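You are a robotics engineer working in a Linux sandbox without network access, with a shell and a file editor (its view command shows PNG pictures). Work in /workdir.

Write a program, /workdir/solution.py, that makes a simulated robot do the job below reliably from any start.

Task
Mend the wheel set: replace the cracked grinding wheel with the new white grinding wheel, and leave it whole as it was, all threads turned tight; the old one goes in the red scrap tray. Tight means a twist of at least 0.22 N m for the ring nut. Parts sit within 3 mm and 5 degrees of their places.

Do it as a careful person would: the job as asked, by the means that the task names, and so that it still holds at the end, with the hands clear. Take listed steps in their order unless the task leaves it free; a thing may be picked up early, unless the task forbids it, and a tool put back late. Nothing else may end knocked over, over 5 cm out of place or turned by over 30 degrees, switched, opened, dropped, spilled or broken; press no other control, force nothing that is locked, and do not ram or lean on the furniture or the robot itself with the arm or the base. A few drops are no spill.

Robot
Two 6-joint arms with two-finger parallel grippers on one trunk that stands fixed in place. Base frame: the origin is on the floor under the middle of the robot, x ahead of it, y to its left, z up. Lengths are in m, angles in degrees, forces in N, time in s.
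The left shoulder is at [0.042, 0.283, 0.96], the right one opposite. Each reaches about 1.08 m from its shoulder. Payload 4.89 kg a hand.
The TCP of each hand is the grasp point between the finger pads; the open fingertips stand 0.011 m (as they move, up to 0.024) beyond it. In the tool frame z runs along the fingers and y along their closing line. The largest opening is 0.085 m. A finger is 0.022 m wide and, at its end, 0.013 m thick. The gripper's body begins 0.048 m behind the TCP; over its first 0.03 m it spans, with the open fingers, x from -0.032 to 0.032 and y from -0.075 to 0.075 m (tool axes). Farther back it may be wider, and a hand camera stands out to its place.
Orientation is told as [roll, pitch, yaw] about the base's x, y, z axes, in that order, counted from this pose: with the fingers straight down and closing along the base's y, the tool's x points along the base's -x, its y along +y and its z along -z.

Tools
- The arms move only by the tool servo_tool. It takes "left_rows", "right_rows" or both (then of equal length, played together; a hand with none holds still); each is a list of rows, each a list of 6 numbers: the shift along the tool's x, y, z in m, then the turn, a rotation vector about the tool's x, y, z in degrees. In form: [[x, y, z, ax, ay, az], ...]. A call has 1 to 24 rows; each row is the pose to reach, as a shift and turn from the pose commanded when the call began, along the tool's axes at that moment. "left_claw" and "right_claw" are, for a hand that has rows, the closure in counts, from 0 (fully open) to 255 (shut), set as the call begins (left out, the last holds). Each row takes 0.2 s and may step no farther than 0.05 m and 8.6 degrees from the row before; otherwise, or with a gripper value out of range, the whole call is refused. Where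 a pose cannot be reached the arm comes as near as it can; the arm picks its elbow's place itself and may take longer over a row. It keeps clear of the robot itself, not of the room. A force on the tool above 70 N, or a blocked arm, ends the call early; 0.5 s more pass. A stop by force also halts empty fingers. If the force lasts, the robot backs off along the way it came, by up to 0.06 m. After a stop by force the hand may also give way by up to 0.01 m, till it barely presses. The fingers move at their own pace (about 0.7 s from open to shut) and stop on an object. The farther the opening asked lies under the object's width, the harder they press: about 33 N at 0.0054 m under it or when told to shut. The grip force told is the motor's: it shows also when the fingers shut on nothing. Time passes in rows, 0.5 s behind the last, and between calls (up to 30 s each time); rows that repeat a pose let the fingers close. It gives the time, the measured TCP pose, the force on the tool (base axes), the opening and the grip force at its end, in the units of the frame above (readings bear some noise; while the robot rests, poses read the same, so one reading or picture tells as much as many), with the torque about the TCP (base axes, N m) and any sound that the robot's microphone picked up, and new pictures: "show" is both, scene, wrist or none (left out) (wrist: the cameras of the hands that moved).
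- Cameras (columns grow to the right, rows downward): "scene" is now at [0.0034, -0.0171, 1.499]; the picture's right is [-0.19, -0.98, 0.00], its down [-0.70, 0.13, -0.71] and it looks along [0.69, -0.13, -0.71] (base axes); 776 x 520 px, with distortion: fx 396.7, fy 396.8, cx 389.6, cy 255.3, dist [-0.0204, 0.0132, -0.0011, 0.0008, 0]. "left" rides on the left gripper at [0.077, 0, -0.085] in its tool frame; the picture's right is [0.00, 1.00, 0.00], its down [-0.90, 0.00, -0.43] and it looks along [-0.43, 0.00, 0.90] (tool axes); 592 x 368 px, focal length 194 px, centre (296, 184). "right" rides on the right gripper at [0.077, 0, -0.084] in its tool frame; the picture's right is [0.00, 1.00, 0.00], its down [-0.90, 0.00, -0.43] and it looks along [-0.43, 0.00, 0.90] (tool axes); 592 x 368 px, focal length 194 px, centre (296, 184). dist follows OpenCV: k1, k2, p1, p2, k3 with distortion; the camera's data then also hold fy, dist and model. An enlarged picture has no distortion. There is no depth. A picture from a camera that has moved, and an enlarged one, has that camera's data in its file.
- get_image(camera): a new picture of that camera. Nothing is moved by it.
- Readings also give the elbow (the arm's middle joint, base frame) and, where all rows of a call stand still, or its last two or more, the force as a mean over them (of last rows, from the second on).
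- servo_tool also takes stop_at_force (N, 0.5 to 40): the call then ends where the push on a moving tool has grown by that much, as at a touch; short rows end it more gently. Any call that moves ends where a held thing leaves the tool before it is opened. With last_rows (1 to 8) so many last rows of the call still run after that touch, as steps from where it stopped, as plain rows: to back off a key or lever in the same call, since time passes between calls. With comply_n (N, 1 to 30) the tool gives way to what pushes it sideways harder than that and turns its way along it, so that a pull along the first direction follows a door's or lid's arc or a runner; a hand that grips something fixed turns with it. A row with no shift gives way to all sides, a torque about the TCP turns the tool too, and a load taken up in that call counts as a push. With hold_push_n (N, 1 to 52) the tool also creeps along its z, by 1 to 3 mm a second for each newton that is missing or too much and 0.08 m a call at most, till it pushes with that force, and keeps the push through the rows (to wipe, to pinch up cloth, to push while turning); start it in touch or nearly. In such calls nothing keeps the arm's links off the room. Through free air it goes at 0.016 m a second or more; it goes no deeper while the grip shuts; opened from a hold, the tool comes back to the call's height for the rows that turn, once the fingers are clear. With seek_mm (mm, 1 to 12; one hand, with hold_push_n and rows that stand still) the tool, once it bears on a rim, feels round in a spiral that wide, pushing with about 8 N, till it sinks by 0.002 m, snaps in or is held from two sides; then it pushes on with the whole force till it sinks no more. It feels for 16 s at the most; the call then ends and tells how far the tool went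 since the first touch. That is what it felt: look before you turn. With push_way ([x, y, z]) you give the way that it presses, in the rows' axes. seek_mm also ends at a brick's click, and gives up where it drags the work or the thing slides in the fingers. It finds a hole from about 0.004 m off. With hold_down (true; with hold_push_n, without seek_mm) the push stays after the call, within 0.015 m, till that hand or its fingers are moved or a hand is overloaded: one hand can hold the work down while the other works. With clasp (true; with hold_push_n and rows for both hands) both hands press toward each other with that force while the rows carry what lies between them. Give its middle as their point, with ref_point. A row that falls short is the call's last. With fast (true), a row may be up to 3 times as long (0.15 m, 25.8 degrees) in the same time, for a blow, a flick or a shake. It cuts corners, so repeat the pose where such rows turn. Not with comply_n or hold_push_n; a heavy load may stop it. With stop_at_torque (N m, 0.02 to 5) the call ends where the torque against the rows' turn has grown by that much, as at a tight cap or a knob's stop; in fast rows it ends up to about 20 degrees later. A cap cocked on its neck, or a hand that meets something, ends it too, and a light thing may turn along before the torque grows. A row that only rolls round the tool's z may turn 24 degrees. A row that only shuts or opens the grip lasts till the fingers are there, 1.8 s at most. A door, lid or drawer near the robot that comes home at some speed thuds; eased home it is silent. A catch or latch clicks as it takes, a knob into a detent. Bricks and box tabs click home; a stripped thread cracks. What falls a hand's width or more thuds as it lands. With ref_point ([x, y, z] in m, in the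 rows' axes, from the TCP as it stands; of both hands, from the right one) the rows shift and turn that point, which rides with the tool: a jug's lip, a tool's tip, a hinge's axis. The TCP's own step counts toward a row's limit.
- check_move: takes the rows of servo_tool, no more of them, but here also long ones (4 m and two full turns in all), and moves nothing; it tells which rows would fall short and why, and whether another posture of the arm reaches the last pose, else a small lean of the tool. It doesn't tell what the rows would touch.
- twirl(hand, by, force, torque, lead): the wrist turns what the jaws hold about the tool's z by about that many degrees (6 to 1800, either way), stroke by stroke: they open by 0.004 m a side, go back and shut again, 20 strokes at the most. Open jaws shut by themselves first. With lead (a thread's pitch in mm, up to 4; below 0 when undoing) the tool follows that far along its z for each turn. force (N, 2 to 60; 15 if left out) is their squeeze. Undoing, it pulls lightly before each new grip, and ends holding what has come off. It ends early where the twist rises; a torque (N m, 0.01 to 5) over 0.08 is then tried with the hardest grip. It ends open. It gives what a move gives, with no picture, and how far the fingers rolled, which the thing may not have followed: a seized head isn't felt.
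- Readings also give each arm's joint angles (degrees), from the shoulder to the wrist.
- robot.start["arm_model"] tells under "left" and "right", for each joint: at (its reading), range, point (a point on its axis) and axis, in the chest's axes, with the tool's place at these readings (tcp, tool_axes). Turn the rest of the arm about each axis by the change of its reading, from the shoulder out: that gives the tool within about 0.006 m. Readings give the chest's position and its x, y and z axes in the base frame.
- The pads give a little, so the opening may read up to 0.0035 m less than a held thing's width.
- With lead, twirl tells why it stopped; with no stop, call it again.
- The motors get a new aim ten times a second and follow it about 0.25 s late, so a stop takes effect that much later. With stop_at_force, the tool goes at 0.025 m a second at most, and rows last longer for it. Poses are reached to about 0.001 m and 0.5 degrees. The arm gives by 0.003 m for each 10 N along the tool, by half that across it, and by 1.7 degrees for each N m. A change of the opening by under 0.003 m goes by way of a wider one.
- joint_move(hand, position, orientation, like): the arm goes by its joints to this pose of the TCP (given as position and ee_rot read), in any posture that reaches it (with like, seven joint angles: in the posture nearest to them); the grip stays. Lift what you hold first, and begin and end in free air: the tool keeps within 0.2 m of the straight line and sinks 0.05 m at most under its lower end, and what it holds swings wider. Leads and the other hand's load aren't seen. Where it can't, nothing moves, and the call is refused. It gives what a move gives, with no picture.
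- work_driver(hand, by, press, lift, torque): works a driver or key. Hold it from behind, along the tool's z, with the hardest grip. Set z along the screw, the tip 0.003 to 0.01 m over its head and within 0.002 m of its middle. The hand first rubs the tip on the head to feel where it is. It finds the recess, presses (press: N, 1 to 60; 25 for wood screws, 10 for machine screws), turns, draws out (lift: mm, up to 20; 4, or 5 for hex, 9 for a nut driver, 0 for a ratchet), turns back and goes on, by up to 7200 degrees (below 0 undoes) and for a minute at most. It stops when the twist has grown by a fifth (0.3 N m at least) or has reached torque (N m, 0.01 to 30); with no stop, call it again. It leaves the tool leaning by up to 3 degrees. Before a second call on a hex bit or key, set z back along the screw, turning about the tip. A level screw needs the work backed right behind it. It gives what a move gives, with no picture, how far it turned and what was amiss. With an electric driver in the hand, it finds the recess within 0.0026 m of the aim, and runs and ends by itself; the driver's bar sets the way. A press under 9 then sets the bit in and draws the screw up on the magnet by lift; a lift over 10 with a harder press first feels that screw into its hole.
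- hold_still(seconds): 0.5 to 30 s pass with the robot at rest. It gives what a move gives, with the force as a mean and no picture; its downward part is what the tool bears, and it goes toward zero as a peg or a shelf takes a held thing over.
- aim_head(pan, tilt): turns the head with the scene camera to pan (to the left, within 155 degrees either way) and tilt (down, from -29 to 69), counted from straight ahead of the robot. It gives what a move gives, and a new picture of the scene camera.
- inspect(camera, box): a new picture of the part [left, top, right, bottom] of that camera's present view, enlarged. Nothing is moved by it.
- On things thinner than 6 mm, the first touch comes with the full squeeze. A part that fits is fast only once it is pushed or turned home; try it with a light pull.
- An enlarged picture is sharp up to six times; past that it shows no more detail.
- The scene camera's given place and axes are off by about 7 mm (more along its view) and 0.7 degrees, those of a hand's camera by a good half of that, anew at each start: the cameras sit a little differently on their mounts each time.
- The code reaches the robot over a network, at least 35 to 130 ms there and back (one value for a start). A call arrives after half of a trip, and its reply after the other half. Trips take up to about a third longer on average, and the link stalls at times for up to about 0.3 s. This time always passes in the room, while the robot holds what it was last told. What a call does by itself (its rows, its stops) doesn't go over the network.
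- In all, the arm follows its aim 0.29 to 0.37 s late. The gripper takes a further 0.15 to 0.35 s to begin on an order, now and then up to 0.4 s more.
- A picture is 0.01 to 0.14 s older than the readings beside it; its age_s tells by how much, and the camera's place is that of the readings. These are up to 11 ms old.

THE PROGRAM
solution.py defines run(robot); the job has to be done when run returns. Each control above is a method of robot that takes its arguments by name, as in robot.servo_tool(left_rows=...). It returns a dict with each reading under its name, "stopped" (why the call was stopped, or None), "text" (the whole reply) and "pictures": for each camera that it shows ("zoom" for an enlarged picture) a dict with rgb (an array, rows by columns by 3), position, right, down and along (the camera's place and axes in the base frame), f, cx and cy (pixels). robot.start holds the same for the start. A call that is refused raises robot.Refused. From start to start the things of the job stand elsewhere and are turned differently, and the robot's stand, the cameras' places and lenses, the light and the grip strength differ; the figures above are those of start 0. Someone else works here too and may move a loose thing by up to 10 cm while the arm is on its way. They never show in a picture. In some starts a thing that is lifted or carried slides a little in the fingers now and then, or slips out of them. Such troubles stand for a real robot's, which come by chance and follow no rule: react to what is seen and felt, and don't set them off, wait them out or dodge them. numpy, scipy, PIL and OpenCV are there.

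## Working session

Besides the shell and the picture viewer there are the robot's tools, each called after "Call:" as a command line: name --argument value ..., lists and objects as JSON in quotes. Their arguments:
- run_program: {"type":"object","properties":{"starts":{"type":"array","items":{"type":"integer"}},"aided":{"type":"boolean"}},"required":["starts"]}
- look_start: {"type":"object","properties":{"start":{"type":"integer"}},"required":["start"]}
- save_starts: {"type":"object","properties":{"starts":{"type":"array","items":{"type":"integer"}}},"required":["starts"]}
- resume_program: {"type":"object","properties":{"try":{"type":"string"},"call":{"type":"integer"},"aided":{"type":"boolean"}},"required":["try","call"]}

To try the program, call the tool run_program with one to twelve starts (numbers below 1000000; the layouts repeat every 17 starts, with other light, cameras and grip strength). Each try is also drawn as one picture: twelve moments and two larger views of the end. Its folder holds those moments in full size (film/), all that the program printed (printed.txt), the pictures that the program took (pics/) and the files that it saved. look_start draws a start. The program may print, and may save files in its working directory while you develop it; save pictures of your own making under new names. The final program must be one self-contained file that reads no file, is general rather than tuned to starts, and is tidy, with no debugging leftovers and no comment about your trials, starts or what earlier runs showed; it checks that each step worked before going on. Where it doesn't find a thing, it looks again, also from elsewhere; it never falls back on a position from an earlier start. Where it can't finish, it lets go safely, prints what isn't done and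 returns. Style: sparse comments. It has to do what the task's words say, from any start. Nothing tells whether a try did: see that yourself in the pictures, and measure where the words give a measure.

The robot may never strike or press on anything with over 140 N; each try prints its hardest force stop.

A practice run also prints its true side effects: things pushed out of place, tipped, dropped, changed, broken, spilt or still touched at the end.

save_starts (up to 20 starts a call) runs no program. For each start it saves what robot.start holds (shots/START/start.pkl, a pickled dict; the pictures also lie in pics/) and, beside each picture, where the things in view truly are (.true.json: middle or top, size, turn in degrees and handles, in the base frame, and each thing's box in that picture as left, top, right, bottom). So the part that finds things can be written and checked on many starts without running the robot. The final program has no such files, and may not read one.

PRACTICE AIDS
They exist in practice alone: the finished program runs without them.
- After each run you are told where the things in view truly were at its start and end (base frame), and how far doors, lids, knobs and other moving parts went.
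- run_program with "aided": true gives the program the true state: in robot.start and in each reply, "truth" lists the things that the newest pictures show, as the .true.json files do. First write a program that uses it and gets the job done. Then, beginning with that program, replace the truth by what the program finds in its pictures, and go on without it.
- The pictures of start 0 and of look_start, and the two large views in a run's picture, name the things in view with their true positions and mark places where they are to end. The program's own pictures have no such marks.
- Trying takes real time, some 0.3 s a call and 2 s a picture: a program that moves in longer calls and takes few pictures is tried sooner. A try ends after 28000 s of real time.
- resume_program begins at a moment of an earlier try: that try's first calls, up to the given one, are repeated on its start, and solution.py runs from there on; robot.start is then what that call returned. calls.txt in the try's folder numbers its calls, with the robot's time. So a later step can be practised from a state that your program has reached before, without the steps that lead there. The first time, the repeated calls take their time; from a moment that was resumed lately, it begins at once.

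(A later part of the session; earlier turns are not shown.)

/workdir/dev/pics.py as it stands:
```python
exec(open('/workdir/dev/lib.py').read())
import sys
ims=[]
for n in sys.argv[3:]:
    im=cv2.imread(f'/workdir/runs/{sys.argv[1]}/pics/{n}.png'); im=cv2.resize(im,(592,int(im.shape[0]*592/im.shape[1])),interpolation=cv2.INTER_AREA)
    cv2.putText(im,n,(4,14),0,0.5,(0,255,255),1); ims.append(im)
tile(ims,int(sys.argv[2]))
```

View /tmp/m1.png

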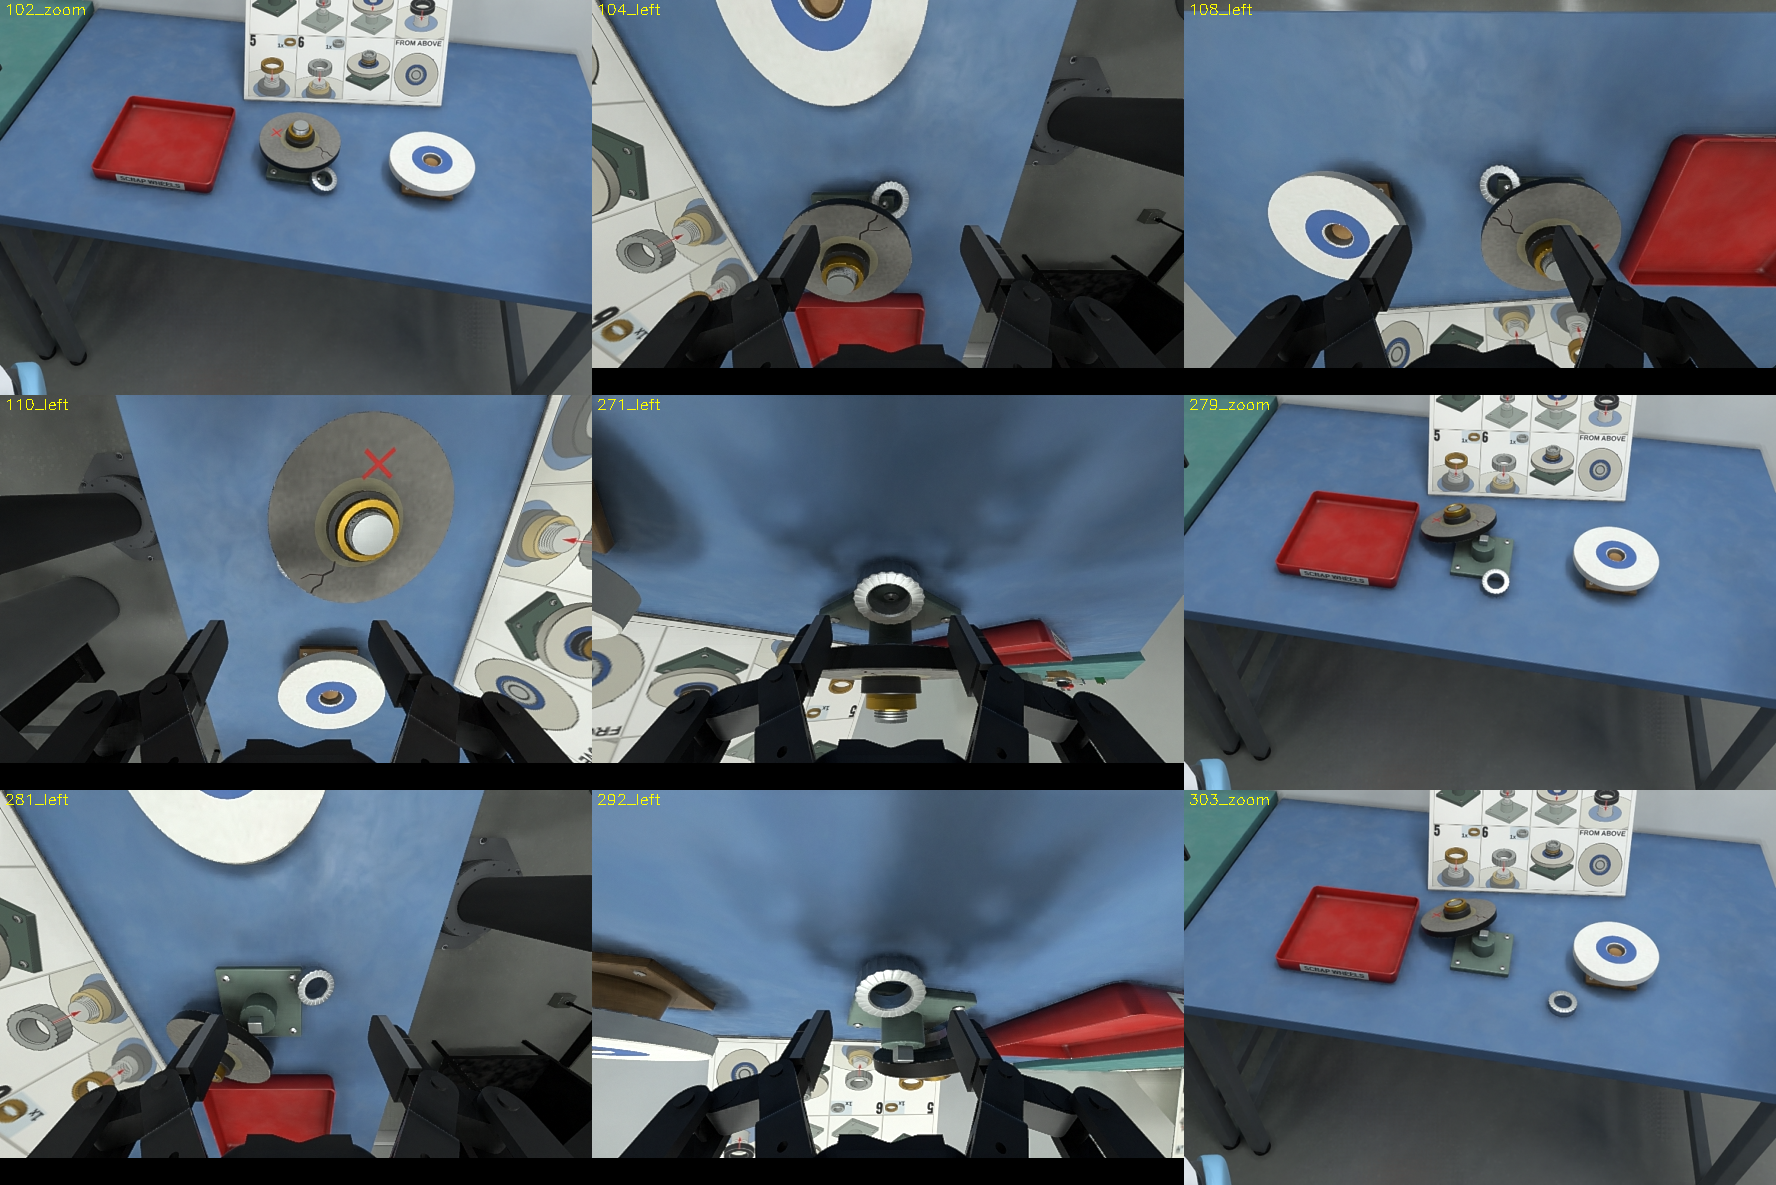

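View /tmp/m.png

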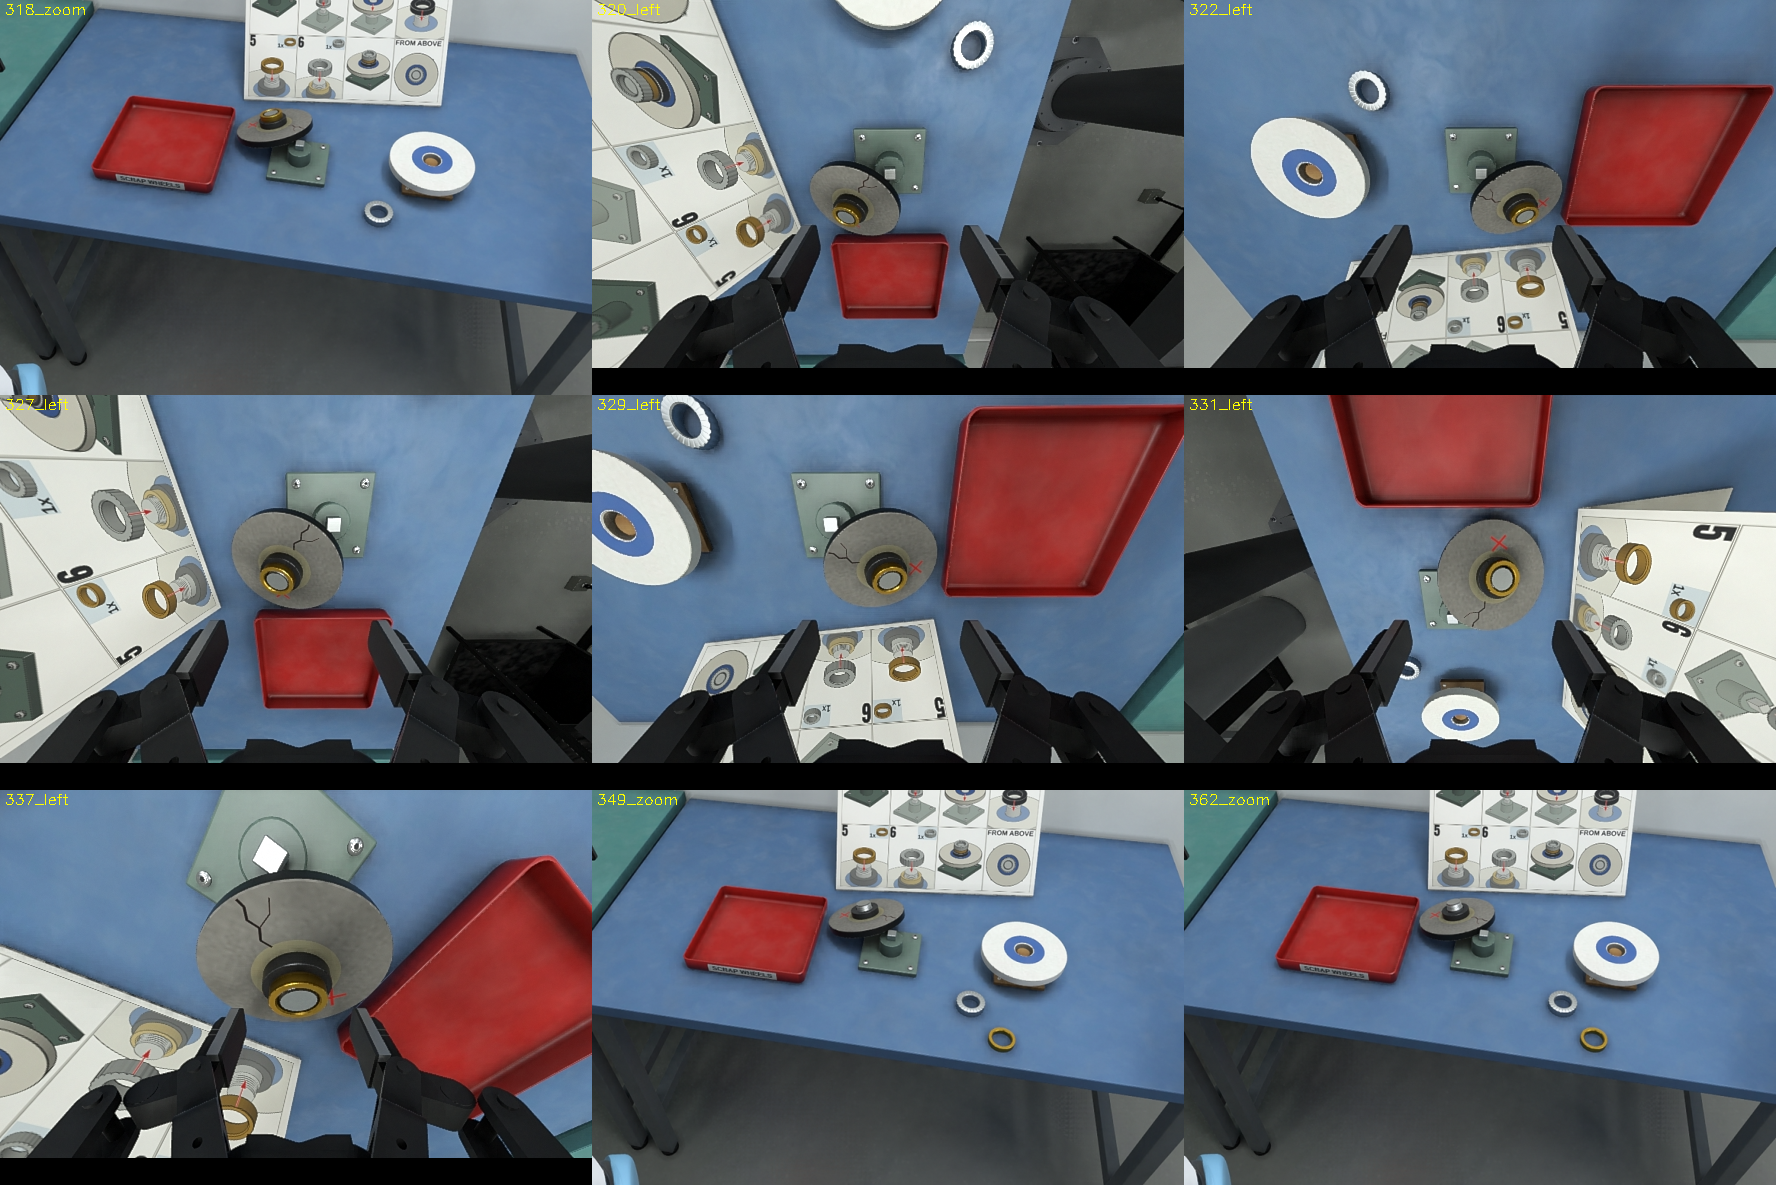

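```bash
cd /workdir; for s in 144 136; do echo == $s; ls runs/038_start$s/pics | grep png | sed 's/.png//' | tr '\n' ' '; echo; awk '{printf "%s%s ", ($4=="servo_tool"?"":$1":"int($2)), ($4=="servo_tool"?".":substr($4,1,1))}' runs/038_start$s/calls.txt | sed 's/ \././g; s/\. \././g' | cut -c1-2600; echo; done
```

```text
== 144
000_left 000_right 000_scene 002_scene 005_left 008_left 010_left 013_left 018_right 022_right 025_right 028_right 035_scene 036_zoom 037_scene 038_zoom 042_right 046_right 108_scene 109_zoom 112_right 116_right 132_scene 133_zoom 136_right 140_right 146_right 158_scene 159_zoom 162_right 164_right 171_right 183_scene 184_zoom 186_right 188_right 204_scene 205_zoom 208_right 210_right 212_scene 213_zoom 215_right 218_right 224_right 240_scene 241_zoom 244_right 247_right 256_left 268_scene 269_zoom 272_left 274_left 276_scene 277_zoom 280_right 282_right 289_right 301_scene 302_zoom 304_right 306_right 311_right 320_right 323_right 330_right 334_right 349_scene 350_zoom 353_right 356_right 364_right 371_right 380_right 383_right 397_scene 398_zoom 401_right 403_right 409_right 414_right 423_right 426_right 438_scene 439_zoom 442_right 445_right 450_right 455_right 540_scene 541_zoom 543_right 545_right 547_right 633_scene 634_zoom 637_right 639_right 682_scene 683_zoom 686_right 689_right 691_scene 692_zoom 695_right 698_right 704_right 709_right 783_scene 784_zoom 788_left 791_left 
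. 2:2g. 4:7g. 6:12g. 8:17g. 10:22g... 14:34g.. 17:40g. 19:45g. 21:50g.... 26:64g 27:64i 28:67g 29:67i.. 32:73g.. 35:78g................................................ 84:186g 85:186i.. 88:192g.. 91:198g............. 105:234g 106:234i.. 109:241g.. 112:246g.... 117:260g.......... 128:284g 129:284i.. 132:290g. 134:294g..... 140:310g.......... 151:335g 152:336i. 154:341g. 156:345g............. 170:378g 171:378i.. 174:384g. 176:388g. 178:396g 179:396i. 181:401g.. 184:407g.... 189:421g.............. 204:453g 205:454i.. 208:460g.. 211:465g....... 219:489g.......... 230:515g 231:516i.. 234:522g. 236:526g. 238:534g 239:534i.. 242:541g. 244:545g...... 251:560g.......... 262:586g 263:586i. 265:592g. 267:595g.... 272:612g....... 280:628g.. 283:632g...... 290:649g.. 293:656g............. 307:690g 308:690i.. 311:696g.. 314:701g....... 322:720g..... 328:733g........ 337:749g.. 340:757g............ 353:787g 354:787i.. 357:795g. 359:798g..... 365:814g.... 370:825g....... 378:840g.. 381:847g.......... 392:873g 393:873i.. 396:879g.. 399:884g.... 404:899g.... 409:910g................................................................................ 490:1100g 491:1100i. 493:1105g. 495:1109g. 497:1118g.................................................................................. 580:1318g 581:1318i.. 584:1325g. 586:1329g......................................... 628:1423g 629:1424i.. 632:1430g.. 635:1435g. 637:1443g 638:1443i.. 641:1449g.. 644:1455g..... 650:1470g.... 655:1481g............................................... 703:1580h 704:1581h 705:1582h 706:1583h... 710:1588h 711:1589h 712:1590h 713:1591h. 715:1593h 716:1594h 717:1596h 718:1597h........ 727:1611g 728:1611i... 732:1619g.. 735:1624g. 

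== 136
000_left 000_right 000_scene 002_scene 006_left 010_left 013_left 016_left 021_right 025_right 028_right 030_right 038_scene 039_zoom 040_scene 041_zoom 045_right 049_right 104_scene 105_zoom 107_right 109_right 125_scene 126_zoom 129_right 131_right 146_scene 147_zoom 150_right 153_right 156_scene 157_zoom 160_right 163_right 169_right 185_scene 186_zoom 189_right 191_right 200_left 212_scene 213_zoom 215_left 217_left 219_scene 220_zoom 223_right 226_right 233_right 245_scene 246_zoom 248_right 251_right 259_right 269_scene 270_zoom 273_right 275_right 281_right 292_scene 293_zoom 296_right 298_right 305_right 316_scene 317_zoom 320_right 323_right 330_right 341_scene 342_zoom 345_right 348_right 354_right 365_scene 366_zoom 369_right 372_right 379_right 382_scene 383_zoom 386_right 389_right 395_right 406_scene 407_zoom 410_right 413_right 418_right 430_right 432_right 439_right 442_right 456_scene 457_zoom 459_right 462_right 468_right 474_right 484_right 487_right 500_scene 501_zoom 503_right 505_right 513_right 519_right 526_right 530_right 544_scene 545_zoom 547_right 549_right 553_right 558_right 627_scene 628_zoom 631_left 634_left 
. 2:2g.. 5:9g.. 8:15g. 10:20g. 12:25g... 16:36g.. 19:43g. 21:48g. 23:53g.... 28:67g 29:67i 30:69g 31:70i.. 34:76g.. 37:81g........................................... 81:178g 82:178i. 84:183g. 86:187g............. 100:219g 101:219i.. 104:225g. 106:229g............ 119:261g 120:261i.. 123:268g.. 126:273g. 128:281g 129:281i.. 132:288g.. 135:293g.... 140:308g............. 154:338g 155:338i.. 158:344g. 160:348g....... 168:370g.......... 179:395g 180:395i. 182:400g. 184:403g. 186:411g 187:411i.. 190:418g.. 193:423g..... 199:436g.......... 210:461g 211:461i. 213:466g.. 216:471g...... 223:489g......... 233:510g 234:510i.. 237:517g. 239:520g.....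 245:536g......... 255:558g 256:558i.. 259:564g. 261:568g...... 268:585g......... 278:606g 279:606i.. 282:613g.. 285:618g...... 292:635g......... 302:656g 303:656i.. 306:662g.. 309:667g..... 315:682g......... 325:703g 326:703i.. 329:710g.. 332:715g...... 339:734g.. 342:740g 343:740i.. 346:746g.. 349:751g..... 355:767g......... 365:788g 366:788i.. 369:795g.. 372:800g.... 377:816g.......... 388:836g. 390:839g...... 397:855g.. 400:862g............ 413:893g 414:893i. 416:898g.. 419:903g..... 425:919g..... 431:932g........ 440:948g.. 443:955g............ 456:984g 457:984i. 459:989g. 461:992g....... 469:1009g..... 475:1021g...... 482:1033g.. 485:1040g............. 499:1069g 500:1069i. 502:1074g. 504:1078g... 508:1091g.... 513:1102g.......................................... 556:1192h 557:1193h 558:1194h 559:1195h... 563:1200h 564:1201h 565:1202h 566:1203h. 568:1206h 569:1207h 570:1208h 571:1209h........ 580:1223g 581:1223i.. 584:1229g.. 587:1234g. 
```

View /workdir/runs/038_start144/film.png

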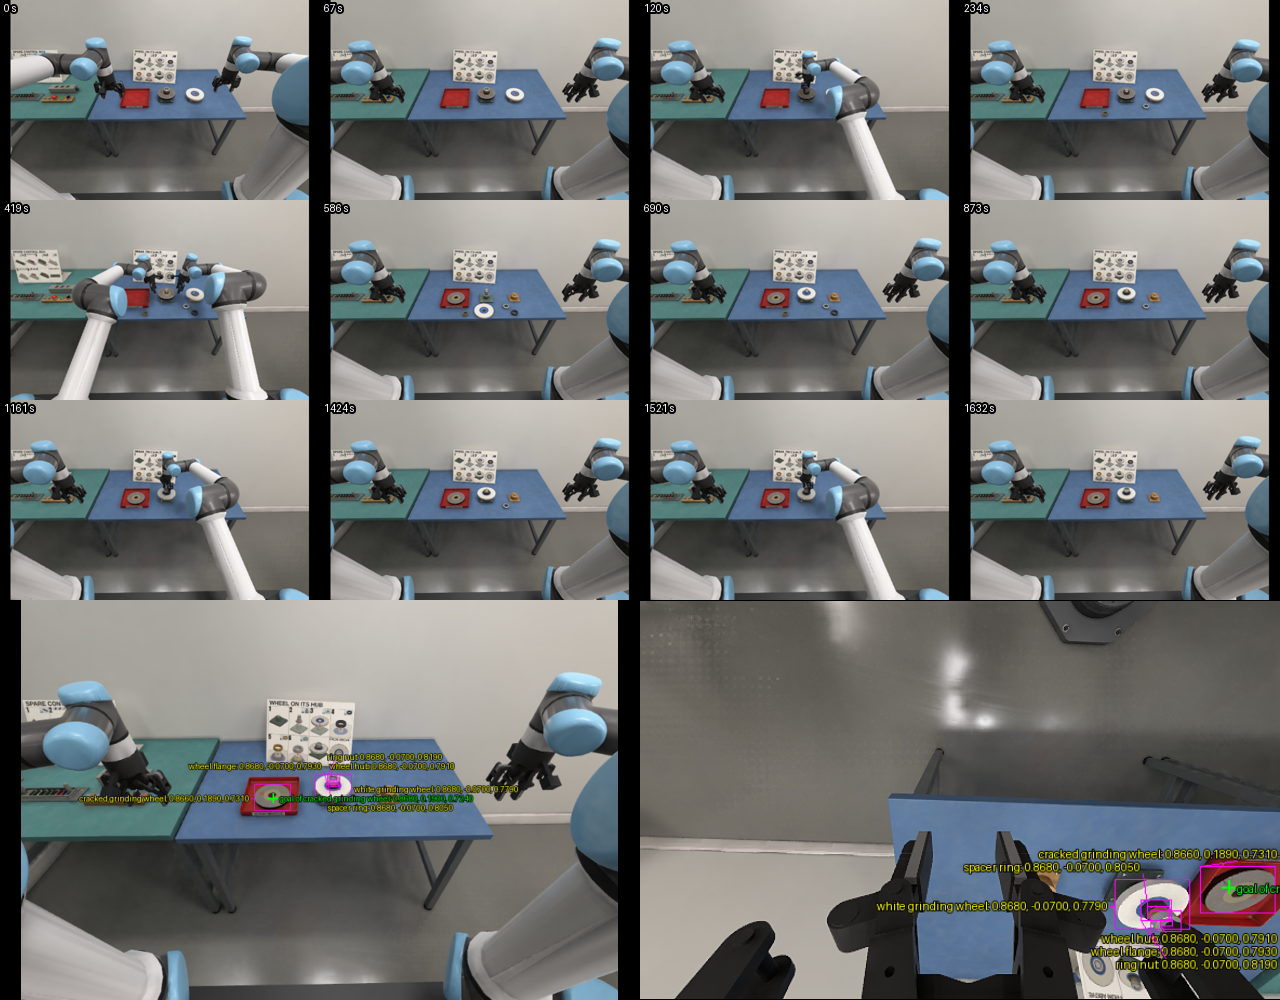

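```bash
cd /workdir; python3 dev/pics.py 038_start136 3 220_zoom 246_zoom 270_zoom 293_zoom 317_zoom 342_zoom 366_zoom 383_zoom 407_zoom; cp /tmp/m.png /tmp/m1.png; python3 dev/pics.py 038_start144 3 450_right 455_right 541_zoom 543_right 545_right 547_right 634_zoom 637_right 709_right
```

```text
(no output)
```

View /tmp/m1.png

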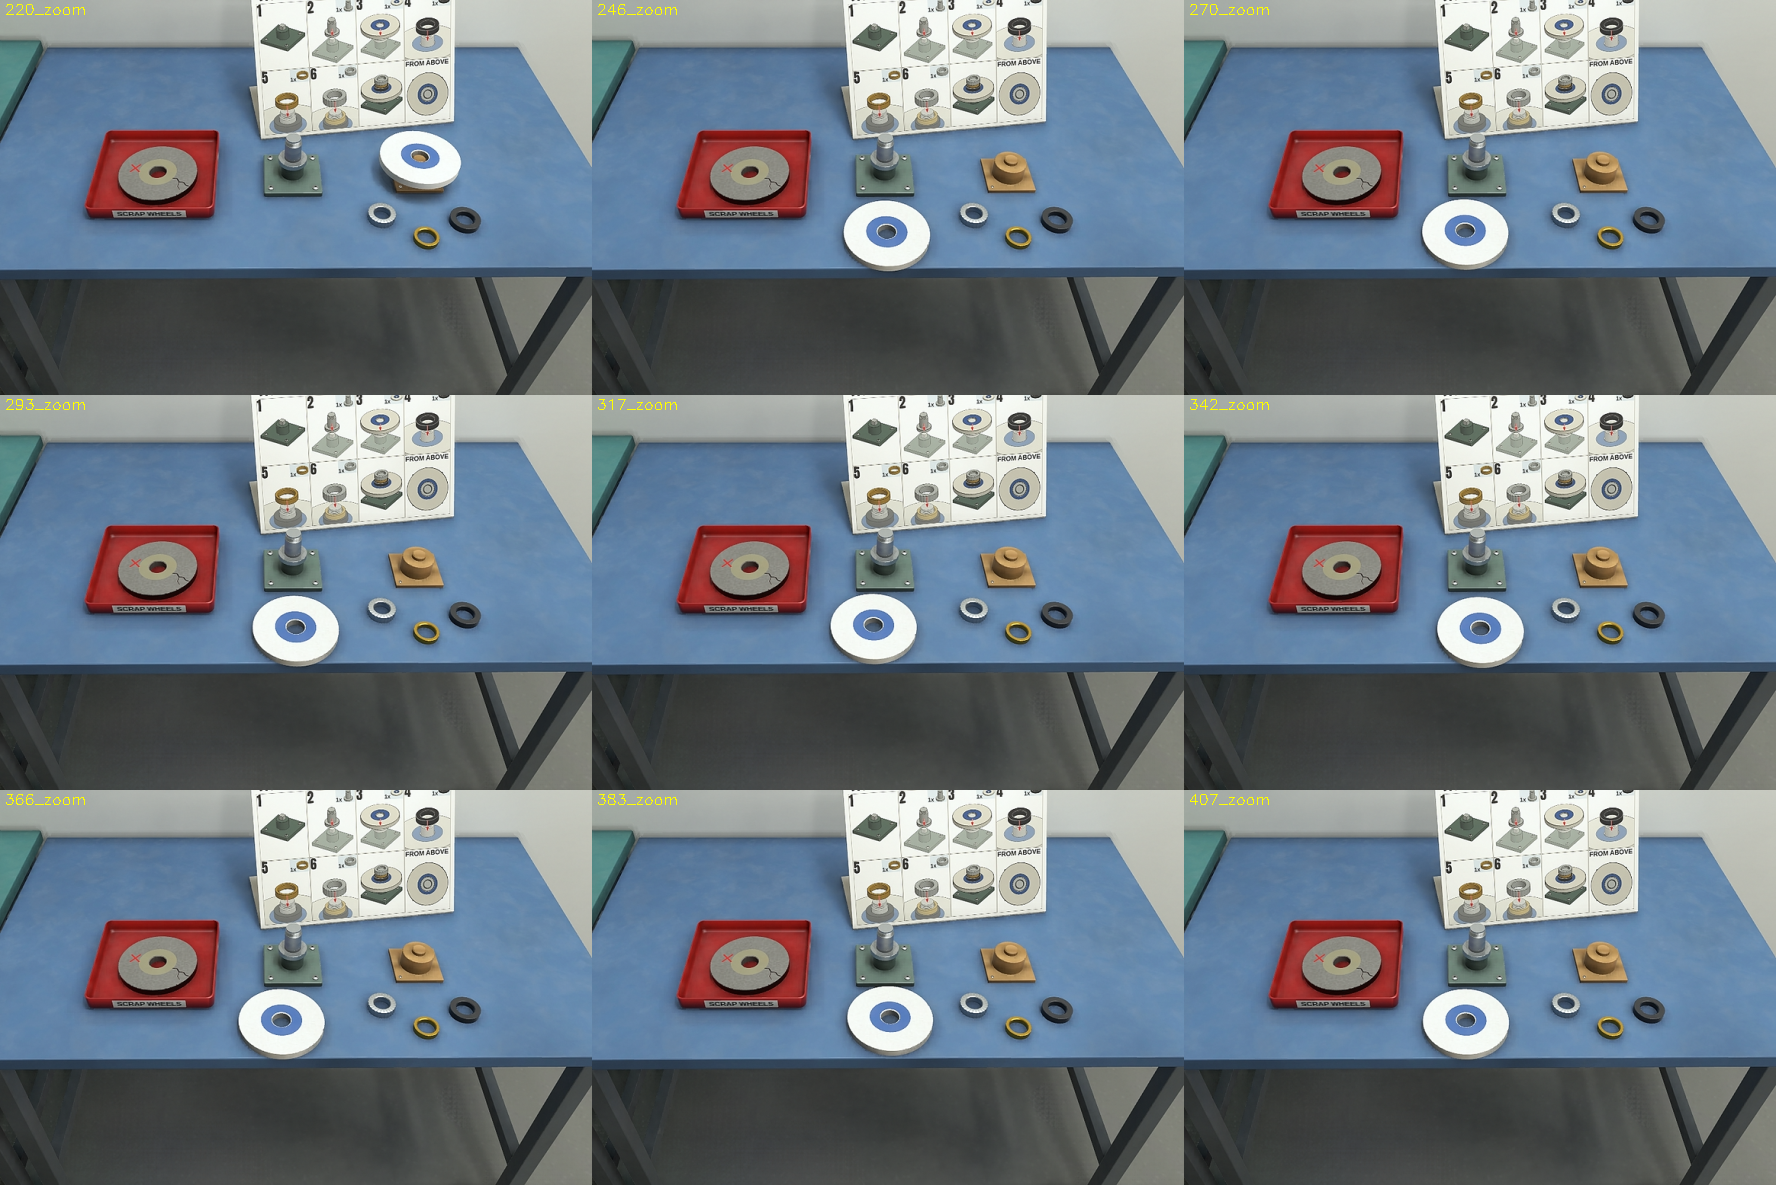

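View /tmp/m.png

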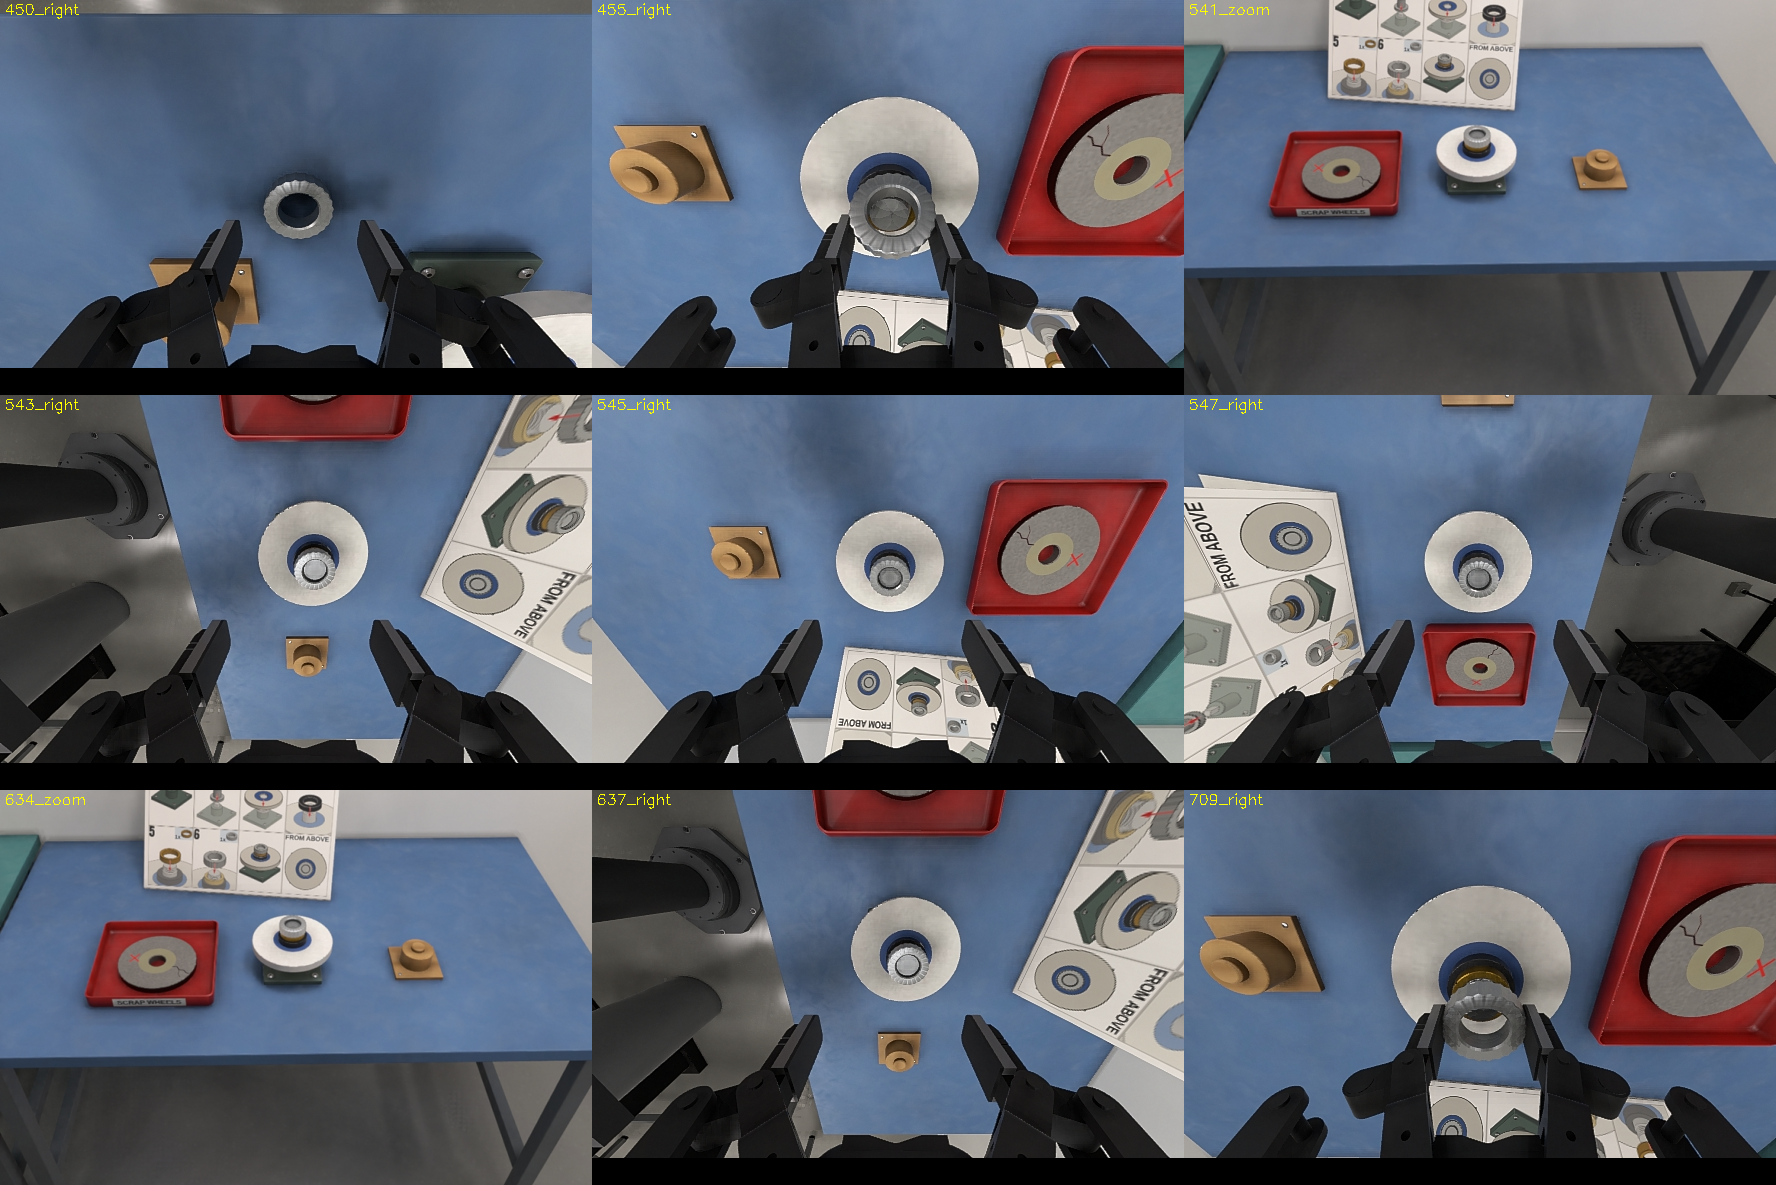

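```bash
cd /workdir; python3 - <<'E'
L=[l.split() for l in open('/workdir/runs/038_start144/calls.txt')]
t=[float(l[1]) for l in L]
for a,b in ((409,490),(497,580),(586,628),(655,727)):
    print(a,b,' '.join('%.1f%s'%(t[i]-t[i-1],'' if L[i][3]=='servo_tool' else L[i][3][0]) for i in range(a,b)))
E
grep -h -A75 "^ *screw_on" runs/037_start129/trace.txt | sed 's/^ *//' | cut -c1-150
```

```text
409 490 1.9 1.4 1.3 1.3 1.7 1.0 4.7 1.3 2.4 2.2 0.9 6.8 1.6 1.1 2.2 3.1 1.3 1.3 2.1 5.1 1.4 3.1 1.3 1.4 2.0 5.1 1.5 3.3 1.3 1.3 2.0 5.1 2.0 3.1 1.3 1.4 2.2 5.1 1.7 3.3 1.3 1.3 2.2 5.1 1.8 3.1 1.4 1.3 1.3 2.3 5.2 1.7 3.3 1.3 2.0 5.1 1.8 3.1 1.3 1.3 2.0 5.6 2.1 3.2 1.3 1.3 1.4 2.2 5.2 1.3 3.1 1.4 1.3 2.2 5.9 2.2 0.9 1.3 1.0 4.5 0.0g
497 580 9.7 1.3 1.3 2.5 1.0 4.7 2.6 1.3 2.2 0.9 7.5 1.6 1.1 2.1 3.2 1.3 1.3 1.3 1.4 2.1 5.1 1.4 3.1 1.3 2.2 5.1 1.8 3.1 1.3 1.4 2.2 5.1 2.2 3.1 1.3 1.4 1.3 2.2 5.1 1.5 3.1 1.4 2.2 5.1 1.7 3.2 1.3 1.3 1.4 2.2 5.1 1.7 3.3 1.3 1.3 1.3 1.4 2.0 5.1 1.9 3.1 1.4 1.3 2.0 5.1 1.8 3.1 1.3 1.3 1.4 2.2 5.1 1.5 3.1 1.4 2.2 5.1 1.3 1.0 1.3 0.9 4.5 0.1g
586 628 7.2 1.3 1.4 2.5 1.0 4.7 2.6 1.3 2.0 3.6 1.3 3.1 1.3 2.0 3.6 1.3 3.1 1.3 2.0 3.5 1.4 3.1 1.3 1.4 2.2 3.5 1.3 3.2 1.3 1.3 2.2 3.5 1.6 1.1 1.6 5.1 1.9 1.5 1.3 1.6 3.1 0.0g
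655 727 1.8 1.3 1.7 1.4 1.9 1.4 1.3 2.2 0.9 5.1 1.5 1.2 1.7 3.1 1.4 2.2 5.1 1.3 3.2 1.3 1.3 1.3 2.2 5.2 1.3 3.2 1.3 1.3 2.3 5.1 1.3 3.1 1.3 1.4 1.3 2.2 5.1 1.8 3.1 1.3 1.3 2.0 1.7 1.6 0.9 1.3 2.0 1.0h 1.1h 1.0h 1.1h 1.3 1.3 1.4 1.0h 1.0h 1.1h 1.0h 1.3 1.1h 1.0h 1.1h 1.0h 1.3 1.4 1.0 2.5 1.5 2.0 1.0 3.9 0.0g
screw_on 0.8179
c336 t759 r [0.8173, -0.0204, 0.8414] y120 F[-0.0, 0.0, -1.0] Tz0.00 g0 w0.0654 
c337 t760 r [0.8175, -0.0206, 0.8412] y120 F[0.0, 0.0, 0.0] Tz0.01 g0 w0.0654 
c338 t762 r [0.8186, -0.0207, 0.8414] y120 F[0.0, -0.0, -0.0] Tz-0.03 g0 w0.0654 
c339 t764 r [0.8184, -0.0208, 0.8415] y120 F[-0.0, -0.0, 0.0] Tz-0.03 g42 w0.0502 
c340 t765 r [0.8184, -0.0208, 0.8415] y120 F[1.0, -1.0, 2.0] Tz0.01 g42 w0.0502 
c341 t770 r [0.8184, -0.02, 0.8401] y-120 F[1.0, 3.0, 2.0] Tz0.06 g43 w0.0502 
nut_is_free 
=> nut_is_free False 
c344 t775 r [0.8185, -0.0198, 0.8401] y-120 F[0.0, 0.0, -0.0] Tz0.03 g0 w0.0651 
c345 t778 r [0.8184, -0.0216, 0.8388] y120 F[1.0, 0.0, 1.0] Tz0.04 g0 w0.0651 
c346 t780 r [0.8184, -0.0213, 0.8403] y120 F[-0.0, -0.0, -0.0] Tz-0.03 g0 w0.0651 
c347 t782 r [0.8186, -0.0212, 0.8405] y120 F[1.0, 2.0, 0.0] Tz-0.01 g42 w0.0499 
TRUTH ring nut [0.818, -0.02, 0.823] 29.0 0
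c348 t787 r [0.8184, -0.0195, 0.8395] y-120 F[3.0, 5.0, 2.0] Tz0.03 g42 w0.0499 
c349 t789 r [0.8185, -0.0192, 0.8394] y-120 F[0.0, 0.0, 0.0] Tz0.00 g0 w0.0652 
c350 t792 r [0.8186, -0.0211, 0.8386] y120 F[0.0, -0.0, -1.0] Tz0.01 g0 w0.0652 
c351 t794 r [0.8186, -0.021, 0.8387] y120 F[-0.0, -0.0, 0.0] Tz0.00 g0 w0.0652 
c352 t796 r [0.8186, -0.021, 0.8388] y120 F[0.0, 0.0, 0.0] Tz-0.03 g42 w0.0499 
c353 t801 r [0.8186, -0.0193, 0.8375] y-120 F[2.0, 3.0, -0.0] Tz0.06 g42 w0.0499 
c354 t803 r [0.8183, -0.0203, 0.8376] y-120 F[0.0, 1.0, -0.0] Tz0.02 g0 w0.0650 
c355 t806 r [0.8184, -0.0212, 0.8374] y120 F[1.0, 1.0, 1.0] Tz0.00 g0 w0.0650 
c356 t807 r [0.8184, -0.0212, 0.8375] y120 F[-0.0, -0.0, 0.0] Tz0.00 g0 w0.0650 
c357 t810 r [0.8186, -0.021, 0.8377] y120 F[1.0, 0.0, 0.0] Tz-0.02 g43 w0.0500 
c358 t815 r [0.8184, -0.0193, 0.8363] y-120 F[2.0, 4.0, 0.0] Tz0.02 g43 w0.0500 
c359 t817 r [0.8185, -0.019, 0.8363] y-120 F[0.0, 0.0, -0.0] Tz0.02 g0 w0.0652 
c360 t820 r [0.8184, -0.0214, 0.8362] y120 F[0.0, 0.0, -0.0] Tz0.00 g0 w0.0652 
c361 t822 r [0.8183, -0.0214, 0.8363] y120 F[0.0, -0.0, -0.0] Tz-0.03 g0 w0.0652 
c362 t824 r [0.8187, -0.0212, 0.8366] y120 F[0.0, 0.0, 0.0] Tz0.02 g43 w0.0501 
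TRUTH ring nut [0.818, -0.02, 0.819] 28.0 0
c363 t829 r [0.8184, -0.019, 0.8353] y-120 F[3.0, 5.0, 0.0] Tz0.07 g42 w0.0501 
c364 t832 r [0.8185, -0.0188, 0.8353] y-121 F[1.0, 0.0, -0.0] Tz-0.01 g0 w0.0653 
c365 t835 r [0.8192, -0.0211, 0.8351] y120 F[-0.0, 0.0, -0.0] Tz-0.02 g0 w0.0653 
c366 t836 r [0.8191, -0.021, 0.8351] y120 F[-0.0, 0.0, 0.0] Tz-0.01 g0 w0.0653 
c367 t837 r [0.818, -0.0219, 0.835] y120 F[-0.0, 0.0, 0.0] Tz-0.03 g0 w0.0653 
c368 t839 r [0.8187, -0.0212, 0.8346] y120 F[-0.0, 0.0, -0.0] Tz-0.01 g0 w0.0653 
c369 t841 r [0.8187, -0.0212, 0.8348] y120 F[-0.0, -0.0, 0.0] Tz0.01 g42 w0.0498 
c370 t843 r [0.8174, -0.0214, 0.8345] y73 F[-0.0, 0.0, 0.0] Tz-0.30 g42 w0.0498 in row 6 (right hand): the torque grew by the amount asked; the com
c371 t844 r [0.8174, -0.0214, 0.8345] y74 F[-0.0, -0.0, 0.0] Tz0.02 g0 w0.0654 
tighten 
c372 t846 r [0.8174, -0.0215, 0.8345] y61 F[0.0, 0.0, -0.0] Tz0.01 g0 w0.0654 
c373 t847 r [0.8183, -0.0215, 0.8337] y61 F[0.0, 0.0, -0.0] Tz-0.05 g0 w0.0654 
c374 t849 r [0.8175, -0.0211, 0.8339] y61 F[-2.0, -0.0, 1.0] Tz-0.01 g42 w0.0491 
c375 t850 r [0.8175, -0.0211, 0.8339] y61 F[-4.0, -0.0, 0.0] Tz-0.01 g42 w0.0491 
c376 t852 r [0.8175, -0.0211, 0.8339] y61 F[-4.0, 0.0, 1.0] Tz-0.01 g43 w0.0491 
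c377 t852 r [0.8175, -0.0211, 0.8339] y61 F[-3.0, 0.0, 0.0] Tz-0.03 g42 w0.0491 
c378 t854 r [0.8175, -0.0211, 0.8339] y61 F[-4.0, 0.0, 1.0] Tz-0.05 g43 w0.0491 
c379 t855 r [0.8178, -0.0207, 0.8339] y58 F[-2.0, 1.0, 0.0] Tz0.08 g42 w0.0491 
c380 t856 r [0.8175, -0.0209, 0.834] y55 F[-3.0, 0.0, 0.0] Tz0.07 g40 w0.0486 
c381 t858 r [0.8172, -0.0212, 0.834] y53 F[-4.0, -1.0, 1.0] Tz0.17 g40 w0.0486 
c382 t859 r [0.8171, -0.0212, 0.834] y50 F[-7.0, -0.0, 1.0] Tz0.34 g40 w0.0486 
c383 t860 r [0.8172, -0.0212, 0.834] y50 F[-6.0, -0.0, 1.0] Tz0.36 g40 w0.0486 
c384 t861 r [0.8172, -0.0212, 0.834] y50 F[-6.0, -0.0, 1.0] Tz0.30 g40 w0.0486 
c385 t862 r [0.8172, -0.0212, 0.834] y50 F[-6.0, -0.0, 1.0] Tz0.36 g40 w0.0486 
c386 t863 r [0.8172, -0.0212, 0.834] y50 F[-6.0, -0.0, 1.0] Tz0.30 g40 w0.0486 
c387 t865 r [0.8171, -0.0212, 0.834] y47 F[-6.0, -0.0, 1.0] Tz0.40 g40 w0.0486 
c388 t866 r [0.817, -0.0211, 0.834] y47 F[-6.0, -0.0, 1.0] Tz0.43 g40 w0.0486 
c389 t867 r [0.817, -0.0211, 0.8339] y47 F[-6.0, -0.0, 1.0] Tz0.38 g40 w0.0486 
c390 t868 r [0.817, -0.0211, 0.8339] y47 F[-7.0, -0.0, 1.0] Tz0.38 g40 w0.0486 
c391 t869 r [0.817, -0.0211, 0.8339] y47 F[-7.0, -0.0, 1.0] Tz0.36 g40 w0.0486 
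c392 t871 r [0.817, -0.0212, 0.8339] y47 F[-0.0, 0.0, 0.0] Tz-0.01 g0 w0.0647 
c393 t872 r [0.8185, -0.0216, 0.8636] y47 F[1.0, 0.0, 0.0] Tz-0.02 g0 w0.0647 
c394 t873 r [0.8187, -0.0212, 0.8707] y46 F[1.0, -1.0, -0.0] Tz0.00 g0 w0.0647 
feel 0.8259
c398 t881 r [0.8168, -0.0208, 0.849] y0 F[0.0, 1.0, 0.0] Tz0.02 g0 w0.0381 in row 8 (right hand): the force on the tool changed by as much as 
=> feel 0.8257 
=> tighten True 
=> screw_on True 
scrap_wheel 
find cracked wheel
pic 77 scene
pic 78 scene
search scrap tray ([0.8152, 0.2398, 0.7369] t0.0, 0.8165) err [-2.8, -0.2, 1.9] tilt 0
locate cracked wheel
pic 79 left
pic 80 left
```

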